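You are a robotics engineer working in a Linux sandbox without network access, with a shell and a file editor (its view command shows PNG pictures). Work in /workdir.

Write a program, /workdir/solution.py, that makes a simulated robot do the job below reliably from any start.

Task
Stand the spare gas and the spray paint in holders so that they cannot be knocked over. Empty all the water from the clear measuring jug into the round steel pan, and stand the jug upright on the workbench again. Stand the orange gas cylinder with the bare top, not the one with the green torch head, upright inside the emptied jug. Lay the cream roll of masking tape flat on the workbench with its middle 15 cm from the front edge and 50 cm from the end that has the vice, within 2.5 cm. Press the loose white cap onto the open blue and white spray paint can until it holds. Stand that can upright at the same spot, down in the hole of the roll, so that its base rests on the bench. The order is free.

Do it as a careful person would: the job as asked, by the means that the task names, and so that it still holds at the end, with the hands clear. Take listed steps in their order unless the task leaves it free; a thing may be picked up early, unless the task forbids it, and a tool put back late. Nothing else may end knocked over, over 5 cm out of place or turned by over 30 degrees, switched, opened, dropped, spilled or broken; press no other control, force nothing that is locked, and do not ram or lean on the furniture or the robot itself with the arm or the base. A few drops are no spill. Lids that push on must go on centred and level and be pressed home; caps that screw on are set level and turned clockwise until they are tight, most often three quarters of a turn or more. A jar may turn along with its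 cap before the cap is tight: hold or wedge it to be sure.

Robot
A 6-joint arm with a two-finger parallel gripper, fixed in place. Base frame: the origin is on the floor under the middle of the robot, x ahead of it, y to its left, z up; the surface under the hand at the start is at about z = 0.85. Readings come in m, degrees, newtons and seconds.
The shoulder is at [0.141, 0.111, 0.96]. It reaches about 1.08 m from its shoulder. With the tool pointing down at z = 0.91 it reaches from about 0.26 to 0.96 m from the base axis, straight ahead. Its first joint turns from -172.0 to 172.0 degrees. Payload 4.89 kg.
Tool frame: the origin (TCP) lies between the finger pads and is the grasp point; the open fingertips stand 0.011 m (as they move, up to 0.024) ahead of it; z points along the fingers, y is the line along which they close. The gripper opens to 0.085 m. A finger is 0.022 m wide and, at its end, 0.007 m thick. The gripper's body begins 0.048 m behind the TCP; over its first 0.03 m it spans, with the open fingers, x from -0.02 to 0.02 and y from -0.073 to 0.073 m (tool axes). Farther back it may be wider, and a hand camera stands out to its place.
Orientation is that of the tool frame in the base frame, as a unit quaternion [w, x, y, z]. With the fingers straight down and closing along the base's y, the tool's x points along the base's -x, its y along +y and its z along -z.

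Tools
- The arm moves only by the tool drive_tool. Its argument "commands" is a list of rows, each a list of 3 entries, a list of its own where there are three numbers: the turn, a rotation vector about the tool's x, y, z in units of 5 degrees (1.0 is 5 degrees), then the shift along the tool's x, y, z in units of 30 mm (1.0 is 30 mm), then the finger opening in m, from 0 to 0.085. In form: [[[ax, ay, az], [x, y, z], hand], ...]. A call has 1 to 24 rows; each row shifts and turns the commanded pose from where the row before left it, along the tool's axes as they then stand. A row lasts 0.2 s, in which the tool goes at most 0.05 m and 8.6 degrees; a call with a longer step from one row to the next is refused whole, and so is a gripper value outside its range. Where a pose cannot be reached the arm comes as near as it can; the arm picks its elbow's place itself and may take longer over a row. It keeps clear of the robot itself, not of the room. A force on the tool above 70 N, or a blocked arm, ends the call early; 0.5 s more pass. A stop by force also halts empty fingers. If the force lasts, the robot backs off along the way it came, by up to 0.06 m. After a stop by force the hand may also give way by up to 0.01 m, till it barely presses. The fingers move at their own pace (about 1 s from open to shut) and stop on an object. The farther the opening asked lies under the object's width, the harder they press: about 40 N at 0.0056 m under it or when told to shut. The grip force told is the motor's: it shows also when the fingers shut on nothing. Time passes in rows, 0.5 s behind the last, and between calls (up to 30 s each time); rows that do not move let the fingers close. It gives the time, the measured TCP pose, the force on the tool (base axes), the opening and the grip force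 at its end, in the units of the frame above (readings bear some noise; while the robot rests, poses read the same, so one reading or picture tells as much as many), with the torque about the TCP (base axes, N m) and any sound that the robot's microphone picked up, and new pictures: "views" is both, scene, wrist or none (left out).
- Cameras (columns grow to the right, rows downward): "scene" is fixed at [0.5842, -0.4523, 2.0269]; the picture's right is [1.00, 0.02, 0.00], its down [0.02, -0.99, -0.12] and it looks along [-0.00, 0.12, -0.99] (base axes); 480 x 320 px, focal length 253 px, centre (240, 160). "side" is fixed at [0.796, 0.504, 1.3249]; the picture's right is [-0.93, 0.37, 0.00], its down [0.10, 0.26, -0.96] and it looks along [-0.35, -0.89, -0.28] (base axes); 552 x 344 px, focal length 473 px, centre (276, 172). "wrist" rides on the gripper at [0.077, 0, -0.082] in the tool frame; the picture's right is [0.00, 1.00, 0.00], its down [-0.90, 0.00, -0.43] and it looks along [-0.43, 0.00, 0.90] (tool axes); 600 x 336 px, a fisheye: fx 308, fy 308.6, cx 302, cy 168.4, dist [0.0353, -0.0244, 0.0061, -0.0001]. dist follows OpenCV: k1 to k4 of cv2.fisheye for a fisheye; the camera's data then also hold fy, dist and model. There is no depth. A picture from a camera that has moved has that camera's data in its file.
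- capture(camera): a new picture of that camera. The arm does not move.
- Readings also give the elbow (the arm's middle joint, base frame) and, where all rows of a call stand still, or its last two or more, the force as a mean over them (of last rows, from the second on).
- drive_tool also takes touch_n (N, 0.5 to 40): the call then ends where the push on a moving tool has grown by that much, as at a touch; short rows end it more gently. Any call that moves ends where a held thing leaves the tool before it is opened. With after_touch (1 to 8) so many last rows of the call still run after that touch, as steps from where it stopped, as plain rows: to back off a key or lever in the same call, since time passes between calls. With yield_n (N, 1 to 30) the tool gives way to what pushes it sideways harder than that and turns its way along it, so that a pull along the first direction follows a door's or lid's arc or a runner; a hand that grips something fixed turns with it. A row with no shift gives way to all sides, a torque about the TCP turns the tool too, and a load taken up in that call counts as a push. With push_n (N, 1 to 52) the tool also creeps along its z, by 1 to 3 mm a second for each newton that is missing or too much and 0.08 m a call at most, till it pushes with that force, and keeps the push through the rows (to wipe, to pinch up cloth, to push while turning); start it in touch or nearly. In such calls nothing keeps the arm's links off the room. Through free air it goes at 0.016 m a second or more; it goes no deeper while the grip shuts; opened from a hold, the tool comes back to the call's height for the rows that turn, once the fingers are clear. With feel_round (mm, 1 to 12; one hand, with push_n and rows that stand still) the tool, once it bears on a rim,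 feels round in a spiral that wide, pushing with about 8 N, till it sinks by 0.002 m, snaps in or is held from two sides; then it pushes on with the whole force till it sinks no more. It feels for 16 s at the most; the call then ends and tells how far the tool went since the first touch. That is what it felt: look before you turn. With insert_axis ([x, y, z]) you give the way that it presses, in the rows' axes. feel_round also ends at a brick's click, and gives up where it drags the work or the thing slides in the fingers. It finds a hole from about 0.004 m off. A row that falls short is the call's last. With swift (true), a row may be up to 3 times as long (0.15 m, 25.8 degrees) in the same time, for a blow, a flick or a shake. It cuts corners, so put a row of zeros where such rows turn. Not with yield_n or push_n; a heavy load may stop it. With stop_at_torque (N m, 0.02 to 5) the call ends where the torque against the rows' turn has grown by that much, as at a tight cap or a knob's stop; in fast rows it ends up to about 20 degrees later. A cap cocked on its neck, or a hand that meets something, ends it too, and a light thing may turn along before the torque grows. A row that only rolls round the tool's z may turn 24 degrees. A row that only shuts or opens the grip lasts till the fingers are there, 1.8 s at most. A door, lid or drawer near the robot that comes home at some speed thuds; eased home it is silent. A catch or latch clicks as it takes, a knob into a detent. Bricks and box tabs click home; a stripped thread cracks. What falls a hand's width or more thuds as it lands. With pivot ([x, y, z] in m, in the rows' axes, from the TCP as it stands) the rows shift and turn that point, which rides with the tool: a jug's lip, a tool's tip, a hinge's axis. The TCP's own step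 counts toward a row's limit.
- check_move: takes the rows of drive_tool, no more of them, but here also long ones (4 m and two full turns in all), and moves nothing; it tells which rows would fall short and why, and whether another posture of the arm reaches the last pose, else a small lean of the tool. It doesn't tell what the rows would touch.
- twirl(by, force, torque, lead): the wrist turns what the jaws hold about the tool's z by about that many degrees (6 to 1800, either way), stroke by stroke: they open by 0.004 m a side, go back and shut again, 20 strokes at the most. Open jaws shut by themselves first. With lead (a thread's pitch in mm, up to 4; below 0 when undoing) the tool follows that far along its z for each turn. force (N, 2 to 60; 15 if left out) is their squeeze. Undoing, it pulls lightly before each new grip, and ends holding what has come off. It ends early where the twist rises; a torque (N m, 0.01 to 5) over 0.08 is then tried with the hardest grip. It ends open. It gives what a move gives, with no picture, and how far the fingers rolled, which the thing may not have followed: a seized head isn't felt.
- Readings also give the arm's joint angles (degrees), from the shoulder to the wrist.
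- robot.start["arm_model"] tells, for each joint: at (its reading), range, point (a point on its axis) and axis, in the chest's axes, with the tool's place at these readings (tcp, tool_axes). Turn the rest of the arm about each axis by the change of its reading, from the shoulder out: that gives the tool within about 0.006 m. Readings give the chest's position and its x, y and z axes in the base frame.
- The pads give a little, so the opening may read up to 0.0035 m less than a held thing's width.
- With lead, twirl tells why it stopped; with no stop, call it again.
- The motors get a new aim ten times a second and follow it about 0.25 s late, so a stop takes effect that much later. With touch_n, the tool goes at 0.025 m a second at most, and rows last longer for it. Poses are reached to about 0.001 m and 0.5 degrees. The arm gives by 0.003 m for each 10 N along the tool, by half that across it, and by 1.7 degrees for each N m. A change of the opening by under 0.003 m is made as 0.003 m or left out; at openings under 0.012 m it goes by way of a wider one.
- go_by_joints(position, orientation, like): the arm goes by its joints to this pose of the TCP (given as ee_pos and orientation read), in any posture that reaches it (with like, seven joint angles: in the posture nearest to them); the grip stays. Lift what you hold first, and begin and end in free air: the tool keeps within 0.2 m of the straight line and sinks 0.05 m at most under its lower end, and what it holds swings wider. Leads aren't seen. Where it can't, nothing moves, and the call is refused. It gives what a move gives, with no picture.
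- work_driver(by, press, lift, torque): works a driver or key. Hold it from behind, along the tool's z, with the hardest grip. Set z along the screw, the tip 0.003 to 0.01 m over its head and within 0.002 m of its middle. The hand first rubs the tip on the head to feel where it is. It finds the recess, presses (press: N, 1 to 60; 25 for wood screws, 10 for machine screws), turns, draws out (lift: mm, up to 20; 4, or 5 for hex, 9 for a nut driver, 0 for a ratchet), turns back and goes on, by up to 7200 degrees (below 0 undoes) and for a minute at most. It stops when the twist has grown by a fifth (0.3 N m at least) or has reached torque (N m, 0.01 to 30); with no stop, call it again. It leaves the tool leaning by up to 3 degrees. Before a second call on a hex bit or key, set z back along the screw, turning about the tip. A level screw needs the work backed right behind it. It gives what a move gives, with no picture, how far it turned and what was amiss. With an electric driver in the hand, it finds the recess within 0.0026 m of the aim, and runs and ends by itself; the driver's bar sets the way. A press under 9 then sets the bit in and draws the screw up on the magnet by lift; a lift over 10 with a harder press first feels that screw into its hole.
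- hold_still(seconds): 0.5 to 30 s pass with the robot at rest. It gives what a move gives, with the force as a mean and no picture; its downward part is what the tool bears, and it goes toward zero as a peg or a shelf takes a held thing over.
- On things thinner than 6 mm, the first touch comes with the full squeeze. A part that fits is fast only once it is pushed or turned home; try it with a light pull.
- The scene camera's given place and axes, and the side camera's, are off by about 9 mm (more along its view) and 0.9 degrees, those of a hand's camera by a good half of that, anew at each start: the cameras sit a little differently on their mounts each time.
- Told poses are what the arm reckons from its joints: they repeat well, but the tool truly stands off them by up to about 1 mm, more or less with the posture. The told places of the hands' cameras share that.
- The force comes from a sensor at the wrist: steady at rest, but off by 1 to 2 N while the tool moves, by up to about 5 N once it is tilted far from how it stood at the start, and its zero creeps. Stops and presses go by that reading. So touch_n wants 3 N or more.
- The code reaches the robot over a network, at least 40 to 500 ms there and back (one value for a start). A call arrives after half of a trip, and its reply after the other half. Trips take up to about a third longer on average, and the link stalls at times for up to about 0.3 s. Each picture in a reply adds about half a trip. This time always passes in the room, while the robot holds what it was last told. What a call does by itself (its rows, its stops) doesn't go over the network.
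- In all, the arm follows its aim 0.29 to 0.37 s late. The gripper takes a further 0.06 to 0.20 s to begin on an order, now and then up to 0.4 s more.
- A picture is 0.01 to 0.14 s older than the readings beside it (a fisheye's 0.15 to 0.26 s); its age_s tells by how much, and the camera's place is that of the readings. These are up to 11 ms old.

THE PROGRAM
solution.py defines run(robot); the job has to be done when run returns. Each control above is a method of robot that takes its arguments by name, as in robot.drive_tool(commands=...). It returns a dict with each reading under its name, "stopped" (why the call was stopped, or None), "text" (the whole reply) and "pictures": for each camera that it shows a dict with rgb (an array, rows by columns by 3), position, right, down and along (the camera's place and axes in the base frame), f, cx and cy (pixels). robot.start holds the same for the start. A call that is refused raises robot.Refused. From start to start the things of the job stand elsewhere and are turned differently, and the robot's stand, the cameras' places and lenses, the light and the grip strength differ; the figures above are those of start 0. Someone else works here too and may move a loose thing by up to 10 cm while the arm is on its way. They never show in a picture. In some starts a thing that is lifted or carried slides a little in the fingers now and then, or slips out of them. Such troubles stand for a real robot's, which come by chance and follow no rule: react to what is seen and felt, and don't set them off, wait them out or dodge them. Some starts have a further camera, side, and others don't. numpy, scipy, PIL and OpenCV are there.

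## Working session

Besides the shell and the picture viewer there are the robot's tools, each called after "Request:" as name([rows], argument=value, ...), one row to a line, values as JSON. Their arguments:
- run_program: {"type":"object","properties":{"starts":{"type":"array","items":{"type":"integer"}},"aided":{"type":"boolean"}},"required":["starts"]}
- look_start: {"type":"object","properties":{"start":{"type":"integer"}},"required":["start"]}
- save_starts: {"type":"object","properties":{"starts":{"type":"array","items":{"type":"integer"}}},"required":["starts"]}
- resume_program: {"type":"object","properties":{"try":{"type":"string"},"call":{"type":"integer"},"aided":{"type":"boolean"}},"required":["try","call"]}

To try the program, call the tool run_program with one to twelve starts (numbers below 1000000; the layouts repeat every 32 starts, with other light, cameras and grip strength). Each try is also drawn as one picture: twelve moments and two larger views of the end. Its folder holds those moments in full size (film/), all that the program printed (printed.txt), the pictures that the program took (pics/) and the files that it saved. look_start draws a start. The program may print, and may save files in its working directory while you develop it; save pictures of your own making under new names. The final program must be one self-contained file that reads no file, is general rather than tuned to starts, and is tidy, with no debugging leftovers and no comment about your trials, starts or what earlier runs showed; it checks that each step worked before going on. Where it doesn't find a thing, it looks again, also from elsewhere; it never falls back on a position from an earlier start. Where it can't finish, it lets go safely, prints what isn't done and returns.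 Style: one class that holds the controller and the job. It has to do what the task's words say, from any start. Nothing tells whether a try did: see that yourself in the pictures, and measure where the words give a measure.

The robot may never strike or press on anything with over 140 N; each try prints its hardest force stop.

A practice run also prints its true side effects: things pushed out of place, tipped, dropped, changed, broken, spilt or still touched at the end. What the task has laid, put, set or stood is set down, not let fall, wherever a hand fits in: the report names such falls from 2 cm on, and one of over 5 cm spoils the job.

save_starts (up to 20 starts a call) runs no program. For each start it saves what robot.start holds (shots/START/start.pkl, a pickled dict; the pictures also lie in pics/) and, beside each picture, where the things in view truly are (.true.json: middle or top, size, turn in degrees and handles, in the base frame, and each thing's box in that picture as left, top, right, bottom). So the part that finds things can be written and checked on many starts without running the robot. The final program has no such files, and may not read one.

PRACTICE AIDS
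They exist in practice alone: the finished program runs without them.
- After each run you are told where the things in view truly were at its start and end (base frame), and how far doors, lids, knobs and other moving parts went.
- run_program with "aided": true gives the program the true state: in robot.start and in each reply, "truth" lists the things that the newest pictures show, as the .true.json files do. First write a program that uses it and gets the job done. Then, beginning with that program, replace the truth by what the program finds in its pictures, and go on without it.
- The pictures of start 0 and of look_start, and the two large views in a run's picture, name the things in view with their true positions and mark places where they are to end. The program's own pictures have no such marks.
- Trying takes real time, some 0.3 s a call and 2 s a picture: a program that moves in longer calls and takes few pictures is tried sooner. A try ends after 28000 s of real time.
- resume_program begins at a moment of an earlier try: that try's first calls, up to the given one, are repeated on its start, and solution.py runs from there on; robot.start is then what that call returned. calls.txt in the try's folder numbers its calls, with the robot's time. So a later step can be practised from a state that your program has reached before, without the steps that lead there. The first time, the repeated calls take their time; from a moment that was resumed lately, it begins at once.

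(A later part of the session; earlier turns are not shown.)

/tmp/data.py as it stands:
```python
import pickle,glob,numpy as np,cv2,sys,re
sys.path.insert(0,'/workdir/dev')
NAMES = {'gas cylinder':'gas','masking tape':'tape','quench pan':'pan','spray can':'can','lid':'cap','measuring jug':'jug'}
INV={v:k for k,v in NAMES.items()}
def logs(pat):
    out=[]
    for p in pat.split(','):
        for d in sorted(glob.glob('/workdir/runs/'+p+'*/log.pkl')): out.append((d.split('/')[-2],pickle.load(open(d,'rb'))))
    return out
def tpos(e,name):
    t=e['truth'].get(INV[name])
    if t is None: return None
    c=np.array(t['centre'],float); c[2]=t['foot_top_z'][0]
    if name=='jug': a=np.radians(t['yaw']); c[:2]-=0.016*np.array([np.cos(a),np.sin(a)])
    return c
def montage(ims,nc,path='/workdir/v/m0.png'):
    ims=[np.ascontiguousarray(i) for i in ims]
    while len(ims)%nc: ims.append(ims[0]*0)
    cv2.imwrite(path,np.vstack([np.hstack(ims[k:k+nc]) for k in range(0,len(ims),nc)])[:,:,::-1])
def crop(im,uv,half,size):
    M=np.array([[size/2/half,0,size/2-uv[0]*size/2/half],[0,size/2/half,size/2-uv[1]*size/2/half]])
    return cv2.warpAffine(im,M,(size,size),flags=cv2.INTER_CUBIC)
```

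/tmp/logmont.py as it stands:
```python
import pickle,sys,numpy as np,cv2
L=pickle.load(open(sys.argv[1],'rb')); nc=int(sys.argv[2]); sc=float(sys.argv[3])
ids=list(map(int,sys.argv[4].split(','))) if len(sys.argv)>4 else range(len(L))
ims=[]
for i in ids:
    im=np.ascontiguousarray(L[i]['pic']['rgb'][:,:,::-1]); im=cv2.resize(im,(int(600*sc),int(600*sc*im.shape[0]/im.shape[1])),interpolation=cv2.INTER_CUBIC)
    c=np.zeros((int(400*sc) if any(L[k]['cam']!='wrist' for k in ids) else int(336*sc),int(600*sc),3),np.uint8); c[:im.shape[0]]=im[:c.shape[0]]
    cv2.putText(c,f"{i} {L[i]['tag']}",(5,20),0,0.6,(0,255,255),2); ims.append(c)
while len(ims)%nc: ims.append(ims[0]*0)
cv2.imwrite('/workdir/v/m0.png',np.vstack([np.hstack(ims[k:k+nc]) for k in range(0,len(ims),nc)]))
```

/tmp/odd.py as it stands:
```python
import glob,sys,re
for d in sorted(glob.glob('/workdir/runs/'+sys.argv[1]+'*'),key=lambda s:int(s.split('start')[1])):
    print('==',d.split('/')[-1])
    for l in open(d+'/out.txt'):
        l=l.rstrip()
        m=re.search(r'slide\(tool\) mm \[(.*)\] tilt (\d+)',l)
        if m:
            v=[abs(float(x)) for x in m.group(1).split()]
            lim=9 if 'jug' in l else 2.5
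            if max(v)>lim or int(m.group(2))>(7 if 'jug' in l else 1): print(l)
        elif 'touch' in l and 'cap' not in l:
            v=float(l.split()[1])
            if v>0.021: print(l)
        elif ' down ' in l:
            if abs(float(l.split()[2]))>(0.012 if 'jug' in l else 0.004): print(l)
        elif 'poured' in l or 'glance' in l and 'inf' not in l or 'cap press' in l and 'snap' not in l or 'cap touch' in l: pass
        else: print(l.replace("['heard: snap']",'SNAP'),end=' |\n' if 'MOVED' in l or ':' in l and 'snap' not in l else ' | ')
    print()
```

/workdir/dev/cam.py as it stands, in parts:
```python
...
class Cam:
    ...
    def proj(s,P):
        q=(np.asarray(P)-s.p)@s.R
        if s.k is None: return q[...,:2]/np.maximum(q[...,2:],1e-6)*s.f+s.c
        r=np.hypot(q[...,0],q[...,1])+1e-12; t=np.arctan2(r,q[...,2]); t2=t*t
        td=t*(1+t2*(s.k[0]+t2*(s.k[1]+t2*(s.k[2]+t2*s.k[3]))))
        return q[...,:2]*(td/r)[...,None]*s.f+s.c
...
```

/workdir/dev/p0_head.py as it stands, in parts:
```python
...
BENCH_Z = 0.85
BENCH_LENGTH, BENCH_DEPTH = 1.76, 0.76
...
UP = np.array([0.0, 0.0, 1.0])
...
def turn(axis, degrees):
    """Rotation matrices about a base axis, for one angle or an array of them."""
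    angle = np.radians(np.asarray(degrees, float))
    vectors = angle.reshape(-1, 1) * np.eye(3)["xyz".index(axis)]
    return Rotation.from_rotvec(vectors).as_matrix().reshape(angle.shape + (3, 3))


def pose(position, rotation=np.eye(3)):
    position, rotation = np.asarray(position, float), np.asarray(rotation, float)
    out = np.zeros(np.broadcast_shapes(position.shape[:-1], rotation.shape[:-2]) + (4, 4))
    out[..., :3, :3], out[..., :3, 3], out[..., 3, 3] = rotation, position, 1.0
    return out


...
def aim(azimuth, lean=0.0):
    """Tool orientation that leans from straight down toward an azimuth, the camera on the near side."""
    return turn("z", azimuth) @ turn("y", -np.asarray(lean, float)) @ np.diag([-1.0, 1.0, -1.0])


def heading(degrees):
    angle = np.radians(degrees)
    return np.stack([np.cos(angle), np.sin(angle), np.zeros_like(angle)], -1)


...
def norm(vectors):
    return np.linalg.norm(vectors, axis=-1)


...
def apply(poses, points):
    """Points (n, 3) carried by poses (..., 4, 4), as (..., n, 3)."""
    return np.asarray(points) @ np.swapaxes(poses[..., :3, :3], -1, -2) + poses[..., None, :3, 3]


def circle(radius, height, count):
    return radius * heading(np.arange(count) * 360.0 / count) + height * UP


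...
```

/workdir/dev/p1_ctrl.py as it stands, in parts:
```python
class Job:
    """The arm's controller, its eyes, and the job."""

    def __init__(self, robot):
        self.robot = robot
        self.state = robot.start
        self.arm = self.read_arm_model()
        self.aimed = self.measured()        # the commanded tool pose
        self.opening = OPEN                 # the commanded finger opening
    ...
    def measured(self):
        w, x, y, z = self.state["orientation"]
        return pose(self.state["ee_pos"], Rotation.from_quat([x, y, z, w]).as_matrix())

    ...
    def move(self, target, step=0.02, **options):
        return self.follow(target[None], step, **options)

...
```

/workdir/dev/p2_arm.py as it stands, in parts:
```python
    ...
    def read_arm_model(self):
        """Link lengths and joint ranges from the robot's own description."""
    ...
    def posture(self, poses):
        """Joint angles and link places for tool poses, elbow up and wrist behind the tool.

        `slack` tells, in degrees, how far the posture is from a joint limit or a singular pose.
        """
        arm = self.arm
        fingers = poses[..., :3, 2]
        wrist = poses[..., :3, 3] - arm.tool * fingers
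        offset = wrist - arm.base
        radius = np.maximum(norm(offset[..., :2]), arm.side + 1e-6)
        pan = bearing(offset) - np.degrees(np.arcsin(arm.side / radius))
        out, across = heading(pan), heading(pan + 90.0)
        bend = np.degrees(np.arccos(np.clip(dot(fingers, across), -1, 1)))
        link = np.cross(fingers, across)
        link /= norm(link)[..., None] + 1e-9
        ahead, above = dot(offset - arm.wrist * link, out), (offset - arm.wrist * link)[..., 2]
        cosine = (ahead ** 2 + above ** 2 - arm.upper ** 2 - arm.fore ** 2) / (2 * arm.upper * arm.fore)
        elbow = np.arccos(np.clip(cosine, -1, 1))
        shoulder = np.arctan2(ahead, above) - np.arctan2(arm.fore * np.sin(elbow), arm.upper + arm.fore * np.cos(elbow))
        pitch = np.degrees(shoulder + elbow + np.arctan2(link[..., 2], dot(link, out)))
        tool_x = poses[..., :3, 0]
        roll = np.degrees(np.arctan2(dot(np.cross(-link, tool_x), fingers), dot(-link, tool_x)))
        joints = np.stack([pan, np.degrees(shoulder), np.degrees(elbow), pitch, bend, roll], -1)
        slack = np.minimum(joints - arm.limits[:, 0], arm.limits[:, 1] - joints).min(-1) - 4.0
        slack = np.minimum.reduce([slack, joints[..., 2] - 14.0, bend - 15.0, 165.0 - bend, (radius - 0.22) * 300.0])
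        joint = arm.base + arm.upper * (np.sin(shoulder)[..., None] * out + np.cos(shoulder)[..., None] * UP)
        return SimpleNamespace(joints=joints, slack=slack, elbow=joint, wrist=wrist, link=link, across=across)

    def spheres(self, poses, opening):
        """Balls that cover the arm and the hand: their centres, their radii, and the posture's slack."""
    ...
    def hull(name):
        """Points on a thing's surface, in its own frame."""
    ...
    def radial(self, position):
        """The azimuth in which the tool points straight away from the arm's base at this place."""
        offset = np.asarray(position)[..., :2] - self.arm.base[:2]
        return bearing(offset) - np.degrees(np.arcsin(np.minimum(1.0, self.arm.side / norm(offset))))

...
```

```bash
cd /workdir; cat > /tmp/ld.py <<'E'
exec(open('/tmp/data.py').read())
import types
np.set_printoptions(precision=3,suppress=True,linewidth=200)
def load(parts='p0_head p1_ctrl p2_arm p3_plan'):
    src=''.join(open(f'/workdir/dev/{p}.py').read() for p in parts.split())
    mod=types.ModuleType('m'); exec(compile(src,'sol','exec'),mod.__dict__); return mod
def bare(mod,i):
    s=pickle.load(open(f'/workdir/shots/{i%32}/start.pkl','rb'))
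    J=mod.Job.__new__(mod.Job); J.robot=types.SimpleNamespace(start=s); J.state=s; J.arm=J.read_arm_model(); J.held=None; J.things={}; J.clutter=np.zeros((0,4)); return J
E
python3 - <<'E'
exec(open('/tmp/ld.py').read())
m=load()
for st,ids in ((16,(15,20,21,26,27,30)),(17,(15,21,22,25))):
    J=bare(m,st); n,L=logs(f'011_start{st}')[0]
    for i in ids:
        p=J.posture(L[i]['T']); print(st,i,p.joints.round(1),p.slack.round(1),L[i]['T'][:3,0])
E
grep -n "" runs/011_start16/calls.txt | sed -n 46,60p
```

```text
16 15 [-12.7  21.5  79.9 124.4 145.7  62.6] 19.3 [-0.024  0.518 -0.855]
16 20 [-13.1  20.4  72.7 116.7 145.4  61.9] 19.6 [-0.025  0.52  -0.854]
16 21 [-12.9  20.8  74.3 118.1 146.1  62.7] 18.9 [-0.02   0.512 -0.858]
16 26 [-12.7  24.2  87.5 133.7 145.3  62.2] 19.7 [-0.046  0.527 -0.849]
16 27 [-19.1  27.2  85.9 142.6 142.7  52.9] 22.3 [-0.041  0.527 -0.849]
16 30 [-28.8  -7.4 104.7 148.6 111.4  15.7] 53.6 [-0.337  0.473 -0.814]
17 15 [ 59.8   3.6  97.2 126.3 145.9  59.9] 19.1 [-0.493  0.119 -0.862]
17 21 [ 59.9   9.2 110.3 143.8 145.8  60.2] 19.2 [-0.5    0.109 -0.859]
17 22 [ 51.8  12.5 109.5 156.2 141.8  48.2] 23.2 [-0.5    0.11  -0.859]
17 25 [ 14.1 -12.7 114.5 158.4  87.7  -1.9] 45.1 [-0.525 -0.166 -0.835]
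46:46 104.0 s drive_tool
47:47 105.0 s drive_tool
48:48 106.5 s drive_tool
49:49 107.8 s drive_tool
50:50 110.2 s drive_tool
51:51 115.0 s drive_tool
52:52 115.0 s capture
53:53 119.2 s drive_tool
54:54 119.3 s capture
55:55 120.2 s drive_tool
56:56 120.3 s capture
57:57 121.2 s drive_tool
58:58 126.3 s drive_tool
59:59 127.5 s hold_still
60:60 129.6 s drive_tool
```

```bash
cd /workdir/dev; cat p0_head.py p1_ctrl.py p2_arm.py p3_plan.py > ../solution.py; cat >> ../solution.py <<'E'
    def init_vision(self): pass

def run(robot):
    J = Job(robot)
    def check(T):
        st = np.linalg.inv(J.aimed) @ T
        rows = [[(Rotation.from_matrix(st[:3,:3]).as_rotvec(degrees=True)/5).tolist(), (st[:3,3]/0.03).tolist(), 0.085]]
        return robot.check_move(commands=rows)
    first = True
    for z in (1.05, 1.25):
      for r in (0.55, 0.75):
        for lean in (45, 62, 90):
            out = []
            for sgn in (-1, 1):
              for off in range(30, 91, 6):
                p = J.arm.base*[1,1,0] + r*heading(-15.) + z*UP
                T = pose(p, aim(J.radial(p) + sgn*off, lean))
                rep = check(T); at = J.posture(T)
                bad = "short" in rep["text"] and "no row" not in rep["text"].lower()
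                if first: print(rep["text"]); first = False
                if "row 1" in rep["text"]:
                    out.append(f"{sgn*off}: {at.joints.round()} {rep['text'][:150]}"); break
            print(z, r, lean, out)
    p = np.array([0.714, -0.215, 1.1]); J.clutter = np.zeros((0,4))
    J.move(pose(p + 0.1*UP, aim(-88, 62)), 0.04); print(J.state["text"], J.state["stopped"], J.posture(J.aimed).joints)
E
```

```text
(no output)
```

Request:
run_program(starts=[16], aided=true)

```text
start 16: the program ran to its end; ended at 17 s after 205 calls; force stops 0; side effects: none; picture: runs/012_start16/film.png
truly, at the start (base frame, m): measuring jug middle [0.57, -0.188, 0.922], turned 75.0 degrees; quench pan middle [0.7, -0.795, 0.9], turned -37.0 degrees; workbench top top [0.849, -0.353, 0.85], turned -135.0 degrees; gas cylinder middle [0.718, -0.288, 0.988], turned -36.0 degrees; masking tape middle [0.437, -0.479, 0.862], turned -28.0 degrees; spray can middle [0.388, -0.284, 0.939], turned -136.0 degrees
truly, at the end (base frame, m): measuring jug middle [0.57, -0.188, 0.922], turned 75.0 degrees; quench pan middle [0.7, -0.795, 0.9], turned -37.0 degrees; workbench top top [0.849, -0.353, 0.85], turned -135.0 degrees; gas cylinder middle [0.718, -0.288, 0.988], turned -36.0 degrees; masking tape middle [0.437, -0.479, 0.862], turned -28.0 degrees; spray can middle [0.388, -0.284, 0.939], turned -136.0 degrees; brazed steel bracket middle [0.866, -0.412, 0.94], turned -135.0 degrees; welding magnet middle [0.886, -0.408, 0.925], turned -135.0 degrees; fire brick middle [0.856, -0.414, 0.882], turned -156.0 degrees; short bar offcut middle [0.962, -0.233, 0.853], turned -73.0 degrees
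es the last pose from her"]
1.05 0.75 90 ["-60: [ -7.  60.  64. 214. 168.   0.] would fall short: row 1 (row 1: the arm would meet the robot's body; short by 0.01 m and 3.0 degrees; no clear posture reaches the last pose from here", "72: [ -45.   42.   67.   19.    2. -180.] would fall short: row 1 (row 1: the arm can't take that pose from this posture; short by 0.007 m and 2.0 degrees; another posture of the arm reaches t"]
1.25 0.55 45 []
1.25 0.55 62 ["-54: [ -7.   2.  97. 124. 149.  62.] would fall short: row 1 (row 1: the arm would meet the robot's body; short by 0.006 m and 3.0 degrees; no clear posture reaches the last pose from her"]
1.25 0.55 90 ['-60: [ -4.  25.  95. 210. 175.   0.] would fall short: row 1 (row 1: joint 5 at its end (1 is at the shoulder); short by 0.009 m and 6.0 degrees; no clear posture reaches the last pose fr', "60: [-58.  11. 115. 216.   1.  -0.] would fall short: row 1 (row 1: the arm can't take that pose from this posture; short by 0.003 m and 2.0 degrees; another posture of the arm reaches t"]
1.25 0.75 45 ['-90: [-12.  55.   0.  43. 134. 108.] would fall short: row 1 (row 1: joint 3 at its end (1 is at the shoulder); short by 0.015 m and 6.0 degrees; no clear posture reaches the last pose fr']
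1.25 0.75 62 ["-60: [ -9.  30.  61. 116. 149.  62.] would fall short: row 1 (row 1: the arm would meet the robot's body; short by 0.012 m and 4.0 degrees; no clear posture reaches the last pose from her"]
1.25 0.75 90 ['-66: [ -7.  52.  49. 191. 174.   0.] would fall short: row 1 (row 1: joint 5 at its end (1 is at the shoulder); short by 0.014 m and 6.0 degrees; no clear posture reaches the last pose fr', "72: [ -45.   39.   42.   -9.    2. -180.] would fall short: row 1 (row 1: the arm can't take that pose from this posture; short by 0.006 m and 2.0 degrees; another posture of the arm reaches t"]
t: 17.0
ee_pos: [0.7055, -0.2174, 1.2014]
orientation: [0.36, 0.58, 0.643, -0.347]
force: [-1.9, -1.3, -0.4]
wrist_torque: [0.02, -0.17, 0.19]
opening: 0.0851
finger_force: 0.0
joint angles: [-13.0, 19.8, 0.0, 82.3, 129.0, 145.8, 56.6]
elbow: [0.2019, -0.026, 1.36]
out of reach, approached as far as the arm can: row 15 (row 15: the arm would meet the robot's body; short by 0.006 m and 3.0 degrees)
joints allow a turn about the tool's z of: [0.0, 0.0]
chest position: [0.0001, 0.0001, 0.96]
chest axes: [[1.0, 0.0, 0.0], [0.0, 1.0, 0.0], [0.0, 0.0, 1.0]] None [-12.09769247  21.85811588  80.27359355 126.74421266 148.90973369
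  61.85582458]
```

```bash
cd /workdir; python3 - <<'E'
exec(open('/tmp/data.py').read())
n,L=logs('011_start12')[0]
print([(i,e['tag']) for i,e in enumerate(L)])
E
python3 /tmp/logmont.py runs/011_start12/log.pkl 3 0.66 8,10,15,16,18,20,23,26,28,30,32,36
```

```text
[(0, 'survey'), (1, 'survey'), (2, 'survey'), (3, 'survey'), (4, 'survey'), (5, 'survey'), (6, 'survey'), (7, 'locate jug'), (8, 'refresh jug'), (9, 'jug lifted'), (10, 'jug over pan'), (11, 'jug over pan'), (12, 'jug over'), (13, 'jug over'), (14, 'locate jug'), (15, 'refresh gas'), (16, 'refresh gas'), (17, 'gas lifted'), (18, 'glance jug'), (19, 'glance jug'), (20, 'gas over'), (21, 'gas over'), (22, 'refresh tape'), (23, 'refresh tape'), (24, 'tape lifted'), (25, 'tape over'), (26, 'refresh tape'), (27, 'refresh can'), (28, 'refresh can'), (29, 'can lifted'), (30, 'can over'), (31, 'refresh can'), (32, 'refresh cap'), (33, 'refresh cap'), (34, 'cap lifted'), (35, 'cap over'), (36, 'refresh can'), (37, 'refresh cap'), (38, 'locate tape'), (39, 'locate gas')]
```

View /workdir/v/m0.png

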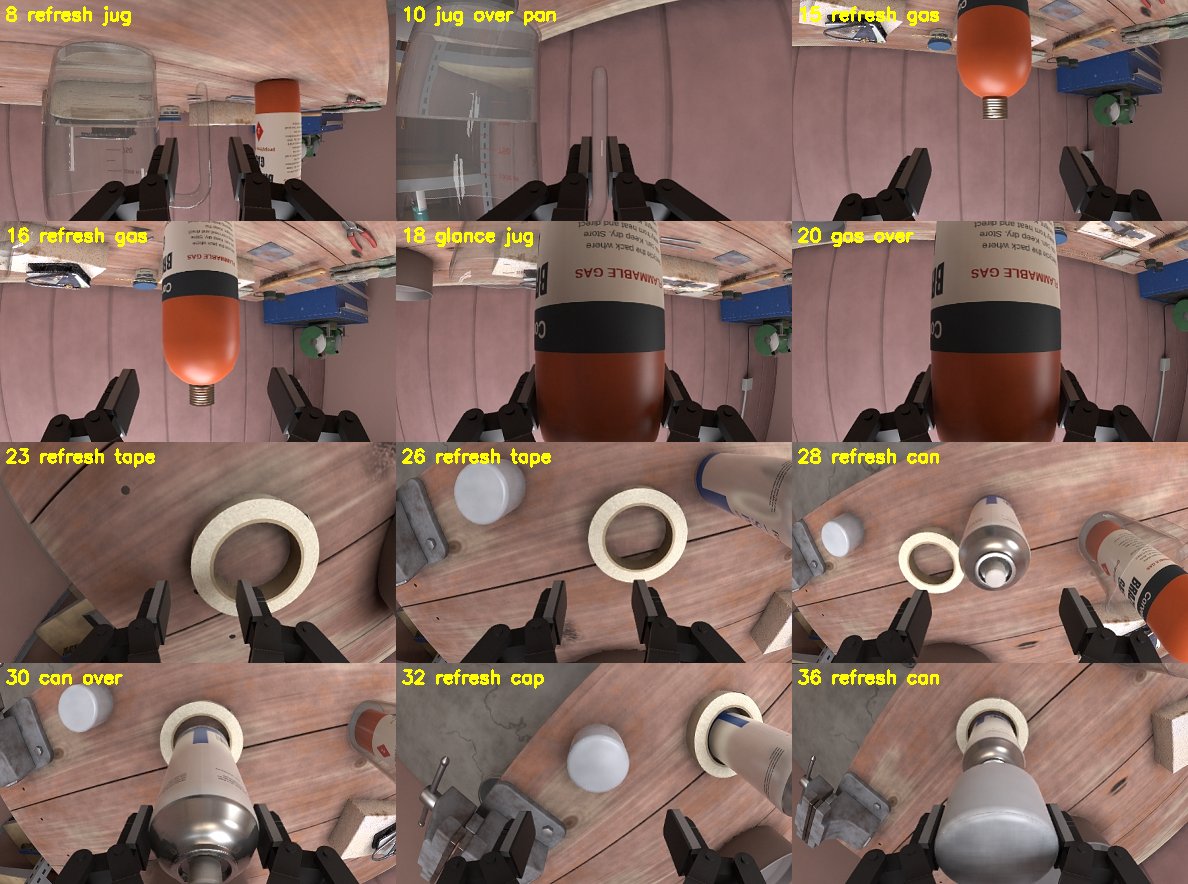

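```bash
cd /workdir; cat > /tmp/v1.py <<'E'
exec(open('/tmp/ld.py').read())
from cam import Cam,calib
m=load()
def bench_of(e):
    b=e['truth']['workbench top']; u=m.heading(b['yaw']+180.); v=m.heading(b['yaw']+90.)
    B=np.eye(4); B[:3,0]=u;B[:3,1]=v;B[:3,3]=np.array(b['top'])-0.88*u-0.38*v; return B
def feat(rgb):
    g=np.log(cv2.GaussianBlur(rgb.astype(np.float32),(0,0),0.8)+4)
    return np.dstack([g.mean(-1),g[...,0]-g[...,1],g[...,1]-g[...,2]])
def samp(c,F,P):
    uv=c.proj(P); ok=(uv[:,0]>3)&(uv[:,0]<F.shape[1]-4)&(uv[:,1]>3)&(uv[:,1]<F.shape[0]-4)
    if c.k is not None: ok&=(uv[:,1]<215)|(abs(uv[:,0]-300)<90)
    uv=uv[ok].round().astype(int); return F[uv[:,1],uv[:,0]]
E
python3 - <<'E'
exec(open('/tmp/v1.py').read())
import collections
S=collections.defaultdict(list); refs=[]
for n,L in logs('011'):
    B=bench_of(L[0]); e5=L[6]; rr=[]
    for e in L[:7]:
        c=Cam(e['pic']); F=feat(c.rgb)
        u,v=np.meshgrid(np.arange(.05,1.5,.011),np.arange(.03,.73,.011)); W=samp(c,F,m.apply(B,np.c_[u.ravel(),v.ravel(),0*u.ravel()]))
        ref=np.median(W,0); rr.append(ref); F=F-ref
        if e['cam']=='scene': continue
        def add(k,P): S[k].append(samp(c,F,P))
        S['wood'].append(W[::7]-ref)
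        add('tape',tpos(e5,'tape')+m.circle(.047,.025,20)); add('pan',tpos(e5,'pan')+m.circle(.06,.1,20))
        add('gas',tpos(e5,'gas')+m.circle(.022,.21,20)); add('can',tpos(e5,'can')+m.circle(.022,.15,20))
        if tpos(e5,'cap') is not None: add('cap',tpos(e5,'cap')+m.circle(.018,.051,20))
        add('jug',tpos(e5,'jug')+m.circle(.03,.04,20))
        add('floor',m.apply(B,np.c_[np.linspace(.8,1.3,20),np.full(20,-.06),np.zeros(20)]))
        add('wall',m.apply(B,np.c_[np.linspace(.2,1.0,20),np.full(20,.82),np.zeros(20)]))
    rr=np.array(rr); print(n,'wrist',rr[:6].mean(0).round(2),'sd',rr[:6].std(0).round(3),'scene',rr[6].round(2))
for k,v in S.items():
    v=np.concatenate(v); print(k,len(v),*[np.percentile(v[:,j],[5,20,50,80,95]).round(2) for j in range(3)])
E
```

```text
011_start10 wrist [4.87 0.21 0.09] sd [0.021 0.004 0.003] scene [4.69 0.26 0.13]
011_start11 wrist [4.95 0.25 0.12] sd [0.026 0.002 0.001] scene [4.76 0.22 0.14]
011_start12 wrist [4.9  0.24 0.09] sd [0.024 0.004 0.002] scene [5.01 0.14 0.03]
011_start13 wrist [5.02 0.18 0.09] sd [0.043 0.001 0.001] scene [4.98 0.23 0.11]
011_start14 wrist [4.99 0.28 0.13] sd [0.052 0.001 0.001] scene [4.99 0.24 0.09]
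011_start15 wrist [4.86 0.26 0.15] sd [0.042 0.001 0.001] scene [4.73 0.26 0.14]
011_start16 wrist [5.09 0.21 0.09] sd [0.07  0.001 0.001] scene [5.01 0.24 0.09]
011_start17 wrist [5.01 0.24 0.12] sd [0.051 0.002 0.001] scene [4.88 0.24 0.13]
011_start18 wrist [4.9  0.22 0.11] sd [0.041 0.002 0.001] scene [4.79 0.26 0.13]
011_start19 wrist [4.9  0.24 0.16] sd [0.042 0.001 0.002] scene [4.86 0.29 0.15]
011_start8 wrist [4.97 0.27 0.14] sd [0.078 0.003 0.001] scene [4.91 0.24 0.13]
011_start9 wrist [4.9  0.15 0.07] sd [0.057 0.003 0.002] scene [4.95 0.29 0.15]
wood 41077 [-0.51 -0.15 -0.    0.1   0.26] [-0.2  -0.09 -0.    0.03  0.07] [-0.12 -0.02 -0.    0.02  0.07]
tape 883 [0.01 0.33 0.48 0.53 0.57] [-0.24 -0.2  -0.19 -0.16 -0.09] [-0.09 -0.03 -0.    0.01  0.05]
pan 720 [-0.43 -0.35 -0.14 -0.05 -0.  ] [-0.22 -0.21 -0.2  -0.19 -0.16] [-0.12 -0.12 -0.11 -0.1  -0.08]
gas 551 [-0.67 -0.56 -0.41 -0.16  0.35] [-0.2   0.42  0.57  0.6   0.62] [-0.05  0.28  0.46  0.51  0.54]
can 505 [-0.42 -0.31 -0.16  0.15  0.49] [-0.23 -0.19 -0.12 -0.07 -0.03] [-0.1  -0.09 -0.07 -0.03 -0.01]
cap 452 [0.36 0.39 0.46 0.62 0.65] [-0.25 -0.24 -0.24 -0.23 -0.2 ] [-0.14 -0.14 -0.13 -0.11 -0.09]
jug 545 [-0.08  0.05  0.31  0.46  0.5 ] [-0.24 -0.24 -0.22 -0.17 -0.12] [-0.13 -0.12 -0.11 -0.08 -0.05]
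floor 369 [-0.43 -0.26 -0.14 -0.04  0.03] [-0.19 -0.18 -0.17 -0.17 -0.15] [-0.06 -0.05 -0.05 -0.04 -0.03]
wall 341 [-0.53 -0.43 -0.32 -0.26 -0.18] [-0.01  0.01  0.02  0.03  0.04] [-0.1  -0.09 -0.08 -0.08 -0.07]
```

```bash
cd /workdir/dev; python3 - <<'E'
p=open('p0_head.py').read()
add='''def ramp(value, zero, one):
    return np.clip((value - zero) / (one - zero), 0.0, 1.0)


def grid(xs, ys):
    """Points of the plane z = 0, as (len(xs), len(ys), 3)."""
    return np.stack(np.meshgrid(xs, ys, [0.0], indexing="ij"), -1)[:, :, 0]


def project(view, points):
    """Where points (..., 3) appear in a view, in pixels."""
    local = (points - view.place[:3, 3]) @ view.place[:3, :3]
    radius = np.hypot(local[..., 0], local[..., 1]) + 1e-9
    angle = np.minimum(np.arctan2(radius, local[..., 2]), 1.5)
    spread = np.tan(angle) if view.lens is None else angle * np.polyval(view.lens, angle ** 2)
    return local[..., :2] * (spread / radius)[..., None] * view.focal + view.centre


def sample(image, pixels):
    """An image's values at pixels (..., 2); zero outside of it."""
    flat = pixels.reshape(-1, 2).astype(np.float32)
    rows = np.pad(flat, ((0, -len(flat) % 1024), (0, 0))).reshape(-1, 1024, 2)
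    values = cv2.remap(image, rows, None, cv2.INTER_LINEAR).reshape(-1, *image.shape[2:])
    return values[:len(flat)].reshape(pixels.shape[:-1] + image.shape[2:])


class Job:'''
p=p.replace('class Job:',add)
open('p0_head.py','w').write(p)
p=open('p2_arm.py').read()
p=p.replace("165.0 - bend","143.0 - bend")
open('p2_arm.py','w').write(p)
E
cat > p4_eyes.py <<'E'
    # ------------------------------------------------------------------ pictures

    def make_view(self, picture):
        """A picture with its camera, its colours as logarithms, and a mask of what the hand doesn't hide."""
        axes = Rotation.from_matrix(np.column_stack([picture["right"], picture["down"], picture["along"]])).as_matrix()
        on_hand = picture.get("model") == "fisheye"
        view = SimpleNamespace(
            place=pose(picture["position"], axes), on_hand=on_hand,
            focal=np.array([picture["f"], picture.get("fy", picture["f"])]),
            centre=np.array([picture["cx"], picture["cy"]]) - 0.5,
            lens=np.r_[np.array(picture["dist"])[::-1], 1.0] if on_hand else None,
            grey=cv2.cvtColor(picture["rgb"], cv2.COLOR_RGB2GRAY))
        if on_hand:
            view.place = view.place @ self.mount
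        red, green, blue = np.moveaxis(np.log(cv2.GaussianBlur(picture["rgb"].astype(np.float32), (0, 0), 0.7) + 6.0), -1, 0)
        view.tone = np.dstack([(red + green + blue) / 3.0, red - green, green - blue])
        view.seen = np.zeros(view.grey.shape, np.float32)
        view.seen[3:-3, 3:-3] = 1.0
        for points in self.hiding(on_hand):
            cv2.fillConvexPoly(view.seen, cv2.convexHull(project(view, points).round().astype(np.int32)), 0.0)
        return view

    def hiding(self, on_hand):
        """Clouds of points that cover the parts of the robot in a camera's way."""
        tool, half = self.measured(), self.state["opening"] / 2
        if not on_hand:
            centres, radii, _ = self.spheres(tool, 2 * half)
            return [centre + circle(radius + 0.025, 0.0, 12) for centre, radius in zip(centres, radii)]
        tip = 0.026 - 0.3 * half
        boxes = [((-0.013, 0.013), (side * (half - 0.003), side * (half + 0.016)), (tip - 0.04, tip)) for side in (-1, 1)]
        boxes += [((-0.02, 0.021), (side * 0.8 * half, side * (half + 0.034)), (-0.06, tip - 0.04)) for side in (-1, 1)]
        boxes += [((-0.02, 0.021), (-0.04, 0.04), (-0.06, -0.046))]
        clouds = [apply(tool, list(itertools.product(*box))) for box in boxes]
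        if self.held in ("can", "cap", "gas"):
            clouds.append(apply(tool @ np.linalg.inv(self.grip), self.hull(self.held) * [1.12, 1.12, 1.0]))
        return clouds

    def calibrate(self, views):
        """Find how the hand's camera truly sits, from the grain of the bench as the views show it."""
        plane = apply(self.bench, grid(np.arange(-0.8, 0.9, 0.0013), np.arange(0.0, BENCH_DEPTH, 0.0013)))
        sift, features, pairs = cv2.SIFT_create(contrastThreshold=0.008), [], []
        for view in views:
            pixels = project(view, plane)
            steep = (view.place[2, 3] - BENCH_Z) / norm(plane - view.place[:3, 3]) > 0.55
            mask = cv2.erode(((sample(view.seen, pixels) > 0.99) & steep).astype(np.uint8), np.ones((9, 9)))
            points, marks = sift.detectAndCompute(sample(view.grey, pixels), mask)
            if len(points) > 1:
                features.append((view, sample(plane.astype(np.float32), np.array([point.pt for point in points])), marks))
        for (view_a, at_a, marks_a), (view_b, at_b, marks_b) in itertools.combinations(features, 2):
            for best, second in cv2.BFMatcher().knnMatch(marks_a, marks_b, k=2):
                a, b = at_a[best.queryIdx], at_b[best.trainIdx]
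                if best.distance < 0.75 * second.distance and norm(a - b) < 0.03:
                    pairs.append([(view.place, (at - view.place[:3, 3]) @ view.place[:3, :3])
                                  for view, at in ((view_a, a), (view_b, b))])
        if len(pairs) < 30:
            return
        places = np.array([[place for place, _ in pair] for pair in pairs])
        rays = np.array([[ray for _, ray in pair] for pair in pairs])

        def mount(values):
            return pose(values[:3], Rotation.from_rotvec(values[3:]).as_matrix())

        def misfit(values):
            moved = places @ mount(values)
            start, way = moved[..., :3, 3], (moved[..., :3, :3] @ rays[..., None])[..., 0]
            hits = start + way * (BENCH_Z - start[..., 2:]) / way[..., 2:]
            return np.r_[1000.0 * (hits[:, 0, :2] - hits[:, 1, :2]).ravel(), values / np.repeat([0.008, 0.015], 3)]

        values = np.zeros(6)
        for loss in ("soft_l1", "cauchy"):
            values = least_squares(misfit, values, loss=loss, f_scale=0.5, x_scale=0.01).x
        self.mount = self.mount @ mount(values)
        for view in views:
            view.place = view.place @ mount(values)
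        self.dbg = (len(pairs), np.median(abs(misfit(np.zeros(6)))), np.median(abs(misfit(values))), values)

E
cat > /tmp/v2.py <<'E'
exec(open('/tmp/ld.py').read())
import time
from scipy.spatial.transform import Rotation
m=load('p0_head p1_ctrl p2_arm p3_plan p4_eyes')
def bench_of(e):
    b=e['truth']['workbench top']; u=m.heading(b['yaw']+180.); v=m.heading(b['yaw']+90.)
    B=np.eye(4); B[:3,0]=u;B[:3,1]=v;B[:3,3]=np.array(b['top'])-0.88*u-0.38*v; return B
def mk(J,e):
    q=Rotation.from_matrix(e['T'][:3,:3]).as_quat()
    J.state=dict(ee_pos=e['T'][:3,3],orientation=[q[3],*q[:3]],opening=e['opening']); J.held=e['held']
    if J.held:
        J.grip=np.linalg.inv(m.pose(tpos(e,J.held)))@e['T']
    v=J.make_view(e['pic']); v.rgb=e['pic']['rgb']; J.held=None; return v
def setup(n,L,cal=True):
    J=bare(m,int(n.split('start')[1])); J.mount=np.eye(4); J.bench=bench_of(L[0]); J.true_bench=J.bench.copy()
    J.bench[:3,3]+=J.bench[:3,0]*((J.arm.base-J.bench[:3,3])@J.bench[:3,0])
    return J
E
python3 - <<'E'
exec(open('/tmp/v2.py').read())
M={}
for n,L in logs('009,010,011'):
    J=setup(n,L); t=time.time()
    V=[mk(J,e) for e in L if e['tag']=='survey' and e['cam']=='wrist']; J.calibrate(V); M[n]=J.mount
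    print(n,J.dbg[0],np.round(J.dbg[1:3],2),(J.dbg[3][:3]*1000).round(1),np.degrees(J.dbg[3][3:]).round(2),round(time.time()-t,1))
pickle.dump(M,open('/tmp/mounts.pkl','wb'))
ims=[]
for i in (0,6,8,23,30,36):
    n,L=logs('011_start12')[0]; J=setup(n,L); J.mount=M[n]; v=mk(J,L[i]); im=v.rgb.copy(); im[v.seen<.5,1]=im[v.seen<.5,1]//2+100; ims.append(cv2.resize(im,(400,224)))
montage(ims,3)
E
```

```text
Traceback (most recent call last):
  File "<stdin>", line 5, in <module>
  File "<string>", line 13, in mk
  File "sol", line 467, in make_view
NameError: name 'project' is not defined. Did you mean: 'property'?
```

View /workdir/v/m0.png

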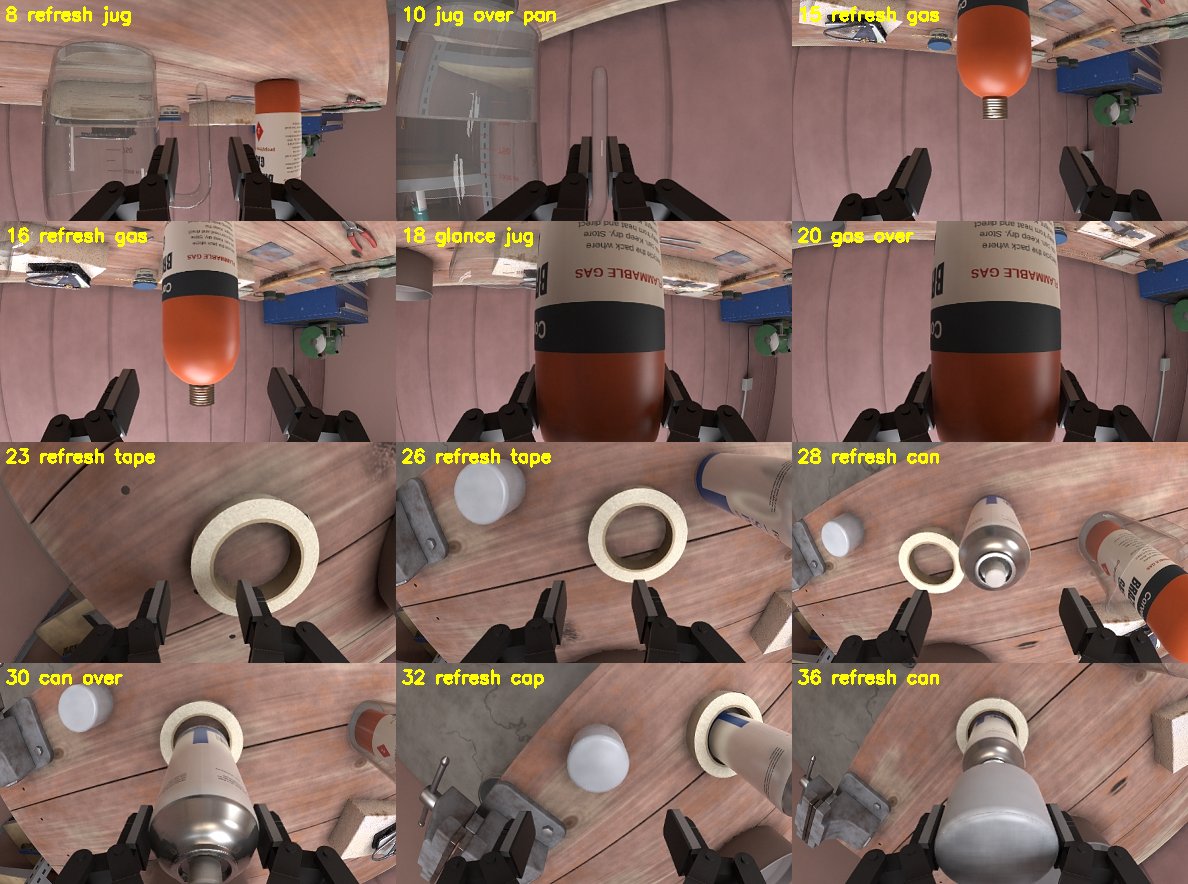

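```bash
cd /workdir/dev; tail -5 p0_head.py; head -3 p1_ctrl.py; python3 - <<'E'
p=open('p0_head.py').read().rstrip('\n')+'\n\n\n'
p+='''def ramp(value, zero, one):
    return np.clip((value - zero) / (one - zero), 0.0, 1.0)


def grid(xs, ys):
    """Points of the plane z = 0, as (len(xs), len(ys), 3)."""
    return np.stack(np.meshgrid(xs, ys, [0.0], indexing="ij"), -1)[:, :, 0]


def project(view, points):
    """Where points (..., 3) appear in a view, in pixels."""
    local = (points - view.place[:3, 3]) @ view.place[:3, :3]
    radius = np.hypot(local[..., 0], local[..., 1]) + 1e-9
    angle = np.minimum(np.arctan2(radius, local[..., 2]), 1.5)
    spread = np.tan(angle) if view.lens is None else angle * np.polyval(view.lens, angle ** 2)
    return local[..., :2] * (spread / radius)[..., None] * view.focal + view.centre


def sample(image, pixels):
    """An image's values at pixels (..., 2); zero outside of it."""
    flat = pixels.reshape(-1, 2).astype(np.float32)
    rows = np.pad(flat, ((0, -len(flat) % 1024), (0, 0))).reshape(-1, 1024, 2)
    values = cv2.remap(image, rows, None, cv2.INTER_LINEAR).reshape(-1, *image.shape[2:])
    return values[:len(flat)].reshape(pixels.shape[:-1] + image.shape[2:])


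'''
open('p0_head.py','w').write(p)
E
cd /workdir; cat > /tmp/t4.py <<'E'
exec(open('/tmp/v2.py').read())
M={}
for n,L in logs('009,010,011'):
    J=setup(n,L); t=time.time()
    V=[mk(J,e) for e in L if e['tag']=='survey' and e['cam']=='wrist']; J.calibrate(V); M[n]=J.mount
    print(n,J.dbg[0],np.round(J.dbg[1:3],2),(J.dbg[3][:3]*1000).round(1),np.degrees(J.dbg[3][3:]).round(2),round(time.time()-t,1))
pickle.dump(M,open('/tmp/mounts.pkl','wb'))
ims=[]
for i in (0,6,8,23,30,36):
    n,L=logs('011_start12')[0]; J=setup(n,L); J.mount=M[n]; v=mk(J,L[i]); im=v.rgb.copy(); im[v.seen<.5,1]=im[v.seen<.5,1]//2+100; ims.append(cv2.resize(im,(400,224)))
montage(ims,3)
E
python3 /tmp/t4.py
```

```text
    twist = Rotation.from_matrix(np.swapaxes(a[:, :3, :3], 1, 2) @ b[:, :3, :3]).as_rotvec()
    return pose(a[:, :3, 3] + share * (b[:, :3, 3] - a[:, :3, 3]),
                a[:, :3, :3] @ Rotation.from_rotvec(share * twist).as_matrix())


class Job:
    """The arm's controller, its eyes, and the job."""

009_start1 2598 [5.13 0.54] [-0.  -6.2 -1.5] [0.36 0.3  0.01] 1.6
010_start2 1412 [1.95 0.92] [-0.4  1.9  3.6] [ 0.33  0.08 -0.19] 2.3
010_start3 1203 [3.62 1.08] [ 2.9  1.5 -0.1] [ 0.21  0.31 -0.  ] 2.0
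010_start4 2231 [2.33 0.57] [4.1 1.1 3.6] [ 0.24 -0.4   0.37] 1.1
010_start5 1699 [4.88 0.7 ] [3.5 1.  2.6] [-0.25 -0.65 -0.63] 1.9
010_start6 1864 [3.59 0.67] [-1.4 -0.2 -6.1] [0.05 0.37 0.35] 1.2
010_start7 1736 [3.07 0.68] [-1.7  4.4  4.8] [0.23 0.25 0.12] 1.8
011_start10 2731 [2.38 0.57] [ 1.2 -2.3 -4.4] [ 0.03  0.06 -0.05] 1.5
011_start11 2222 [1.95 0.73] [-1.4  7.  -3.1] [-0.31  0.54  0.02] 1.4
011_start12 5260 [4.08 0.46] [-0.9  0.1 -8. ] [-0.05 -0.15  0.55] 2.4
011_start13 5547 [0.98 0.45] [ 1.4  6.8 -1.5] [-0.24  0.14 -0.04] 1.9
011_start14 4079 [5.97 0.62] [ -0.6   2.  -12.9] [-0.05 -0.19 -0.21] 1.8
011_start15 1964 [5.75 0.92] [7.5 0.7 0. ] [ 0.58 -0.1   0.73] 2.1
011_start16 4294 [1.32 0.51] [-0.3 -0.5 -0.8] [-0.22  0.23  0.17] 1.4
011_start17 4577 [4.59 0.38] [1.2 5.6 7.8] [-0.06 -0.05  0.13] 1.7
011_start18 3616 [1.21 0.64] [ 0.5 -1.   3. ] [ 0.4   0.05 -0.03] 2.4
011_start19 2147 [1.9  0.91] [ 2.6  3.6 -1.1] [ 0.1   0.56 -0.29] 1.8
011_start8 2893 [2.84 0.61] [-4.9  5.2 -2.3] [ 0.41 -0.27 -0.16] 1.4
011_start9 2794 [3.33 0.6 ] [ 1.3 -2.   6.2] [ 0.38 -0.43 -0.37] 1.6
```

View /workdir/v/m0.png

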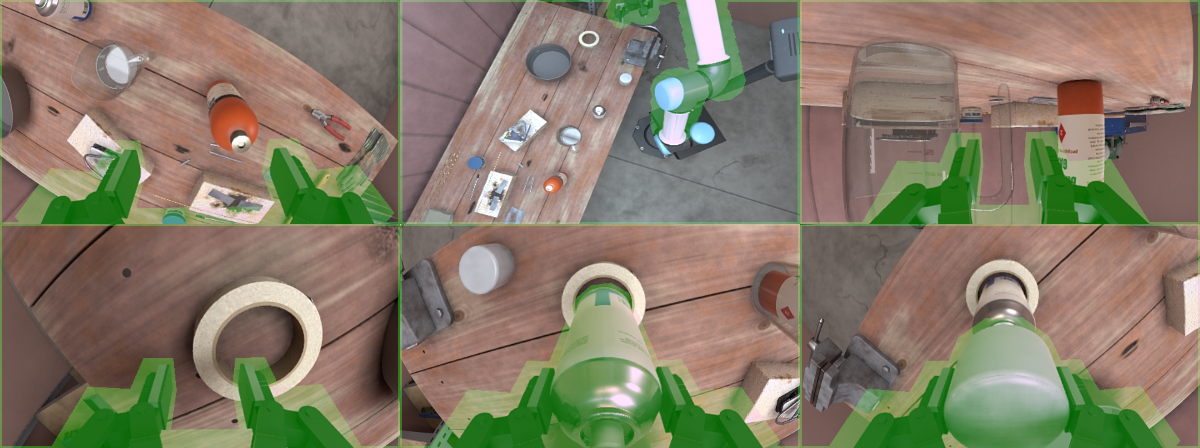

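```bash
cd /workdir; cat > /tmp/t5.py <<'E'
exec(open('/tmp/v2.py').read())
M=pickle.load(open('/tmp/mounts.pkl','rb'))
def tframe(e,name):
    t=e['truth'][INV[name]]; return m.pose(tpos(e,name),m.turn('z',t['yaw']+180 if name=='jug' else 0))
acc={z:[] for z in (0.145,0.137,0.003)}
xs=np.arange(-0.12,0.09,0.0005); ys=np.arange(-0.08,0.08,0.0005)
for n,L in logs('009,010,011'):
    J=setup(n,L); J.mount=M[n]
    for e in L:
        if e['tag']=='locate jug':
            v=mk(J,e); F=tframe(e,'jug'); Lm=v.tone[...,0]
            hp=Lm-cv2.GaussianBlur(Lm,(0,0),2.0)
            for z in acc:
                px=m.project(v,m.apply(F,m.grid(xs,ys)+[0,0,z]))
                acc[z].append(np.clip(m.sample(hp*v.seen,px),-.04,.04) if z>0.1 else m.sample(Lm-np.median(Lm),px)*.03)
ims=[np.dstack([np.clip(128+np.mean(a,0)*9000,0,255).astype(np.uint8)]*3) for a in acc.values()]
montage(ims,3)
A=np.mean(acc[0.145],0).astype(np.float32)
for ang in range(0,181,10):
    rs=np.arange(0.05,0.078,0.0002); out=[]
    for s in (1,-1):
        P=rs[:,None]*m.heading(s*ang)[None,:2]; px=np.c_[(P[:,1]+.08)/.0005,(P[:,0]+.12)/.0005]
        pr=m.sample(A,px); out.append(rs[np.argmax(pr)])
    print(ang,np.round(out,4),pr.max().round(4),end=' | ')
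A=np.mean(acc[0.003],0).astype(np.float32); rs=np.arange(0.036,0.058,0.001)
print([(round(r,3),round(float(m.sample(A,(m.circle(r,0,60)[:,[1,0]]+[.08,.12])/.0005).mean()/.03),3)) for r in rs])
E
python3 /tmp/t5.py
```

```text
0 [0.07 0.07] 0.0119 | 10 [0.067 0.056] 0.0081 | 20 [0.061 0.062] 0.0137 | 30 [0.059 0.059] 0.015 | 40 [0.059 0.059] 0.0182 | 50 [0.058 0.059] 0.0154 | 60 [0.059 0.059] 0.0176 | 70 [0.058 0.059] 0.0161 | 80 [0.059 0.059] 0.0157 | 90 [0.059 0.059] 0.0163 | 100 [0.059 0.059] 0.0137 | 110 [0.06 0.06] 0.0143 | 120 [0.06 0.06] 0.0155 | 130 [0.061 0.06 ] 0.0138 | 140 [0.061 0.06 ] 0.015 | 150 [0.061 0.059] 0.0133 | 160 [0.06 0.06] 0.0099 | 170 [0.061 0.059] 0.0055 | 180 [0.056 0.056] 0.0217 | [(np.float64(0.036), 0.283), (np.float64(0.037), 0.291), (np.float64(0.038), 0.298), (np.float64(0.039), 0.305), (np.float64(0.04), 0.311), (np.float64(0.041), 0.314), (np.float64(0.042), 0.313), (np.float64(0.043), 0.306), (np.float64(0.044), 0.294), (np.float64(0.045), 0.281), (np.float64(0.046), 0.262), (np.float64(0.047), 0.227), (np.float64(0.048), 0.178), (np.float64(0.049), 0.123), (np.float64(0.05), 0.074), (np.float64(0.051), 0.036), (np.float64(0.052), 0.01), (np.float64(0.053), -0.008), (np.float64(0.054), -0.021), (np.float64(0.055), -0.031), (np.float64(0.056), -0.039), (np.float64(0.057), -0.045), (np.float64(0.058), -0.051)]
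```

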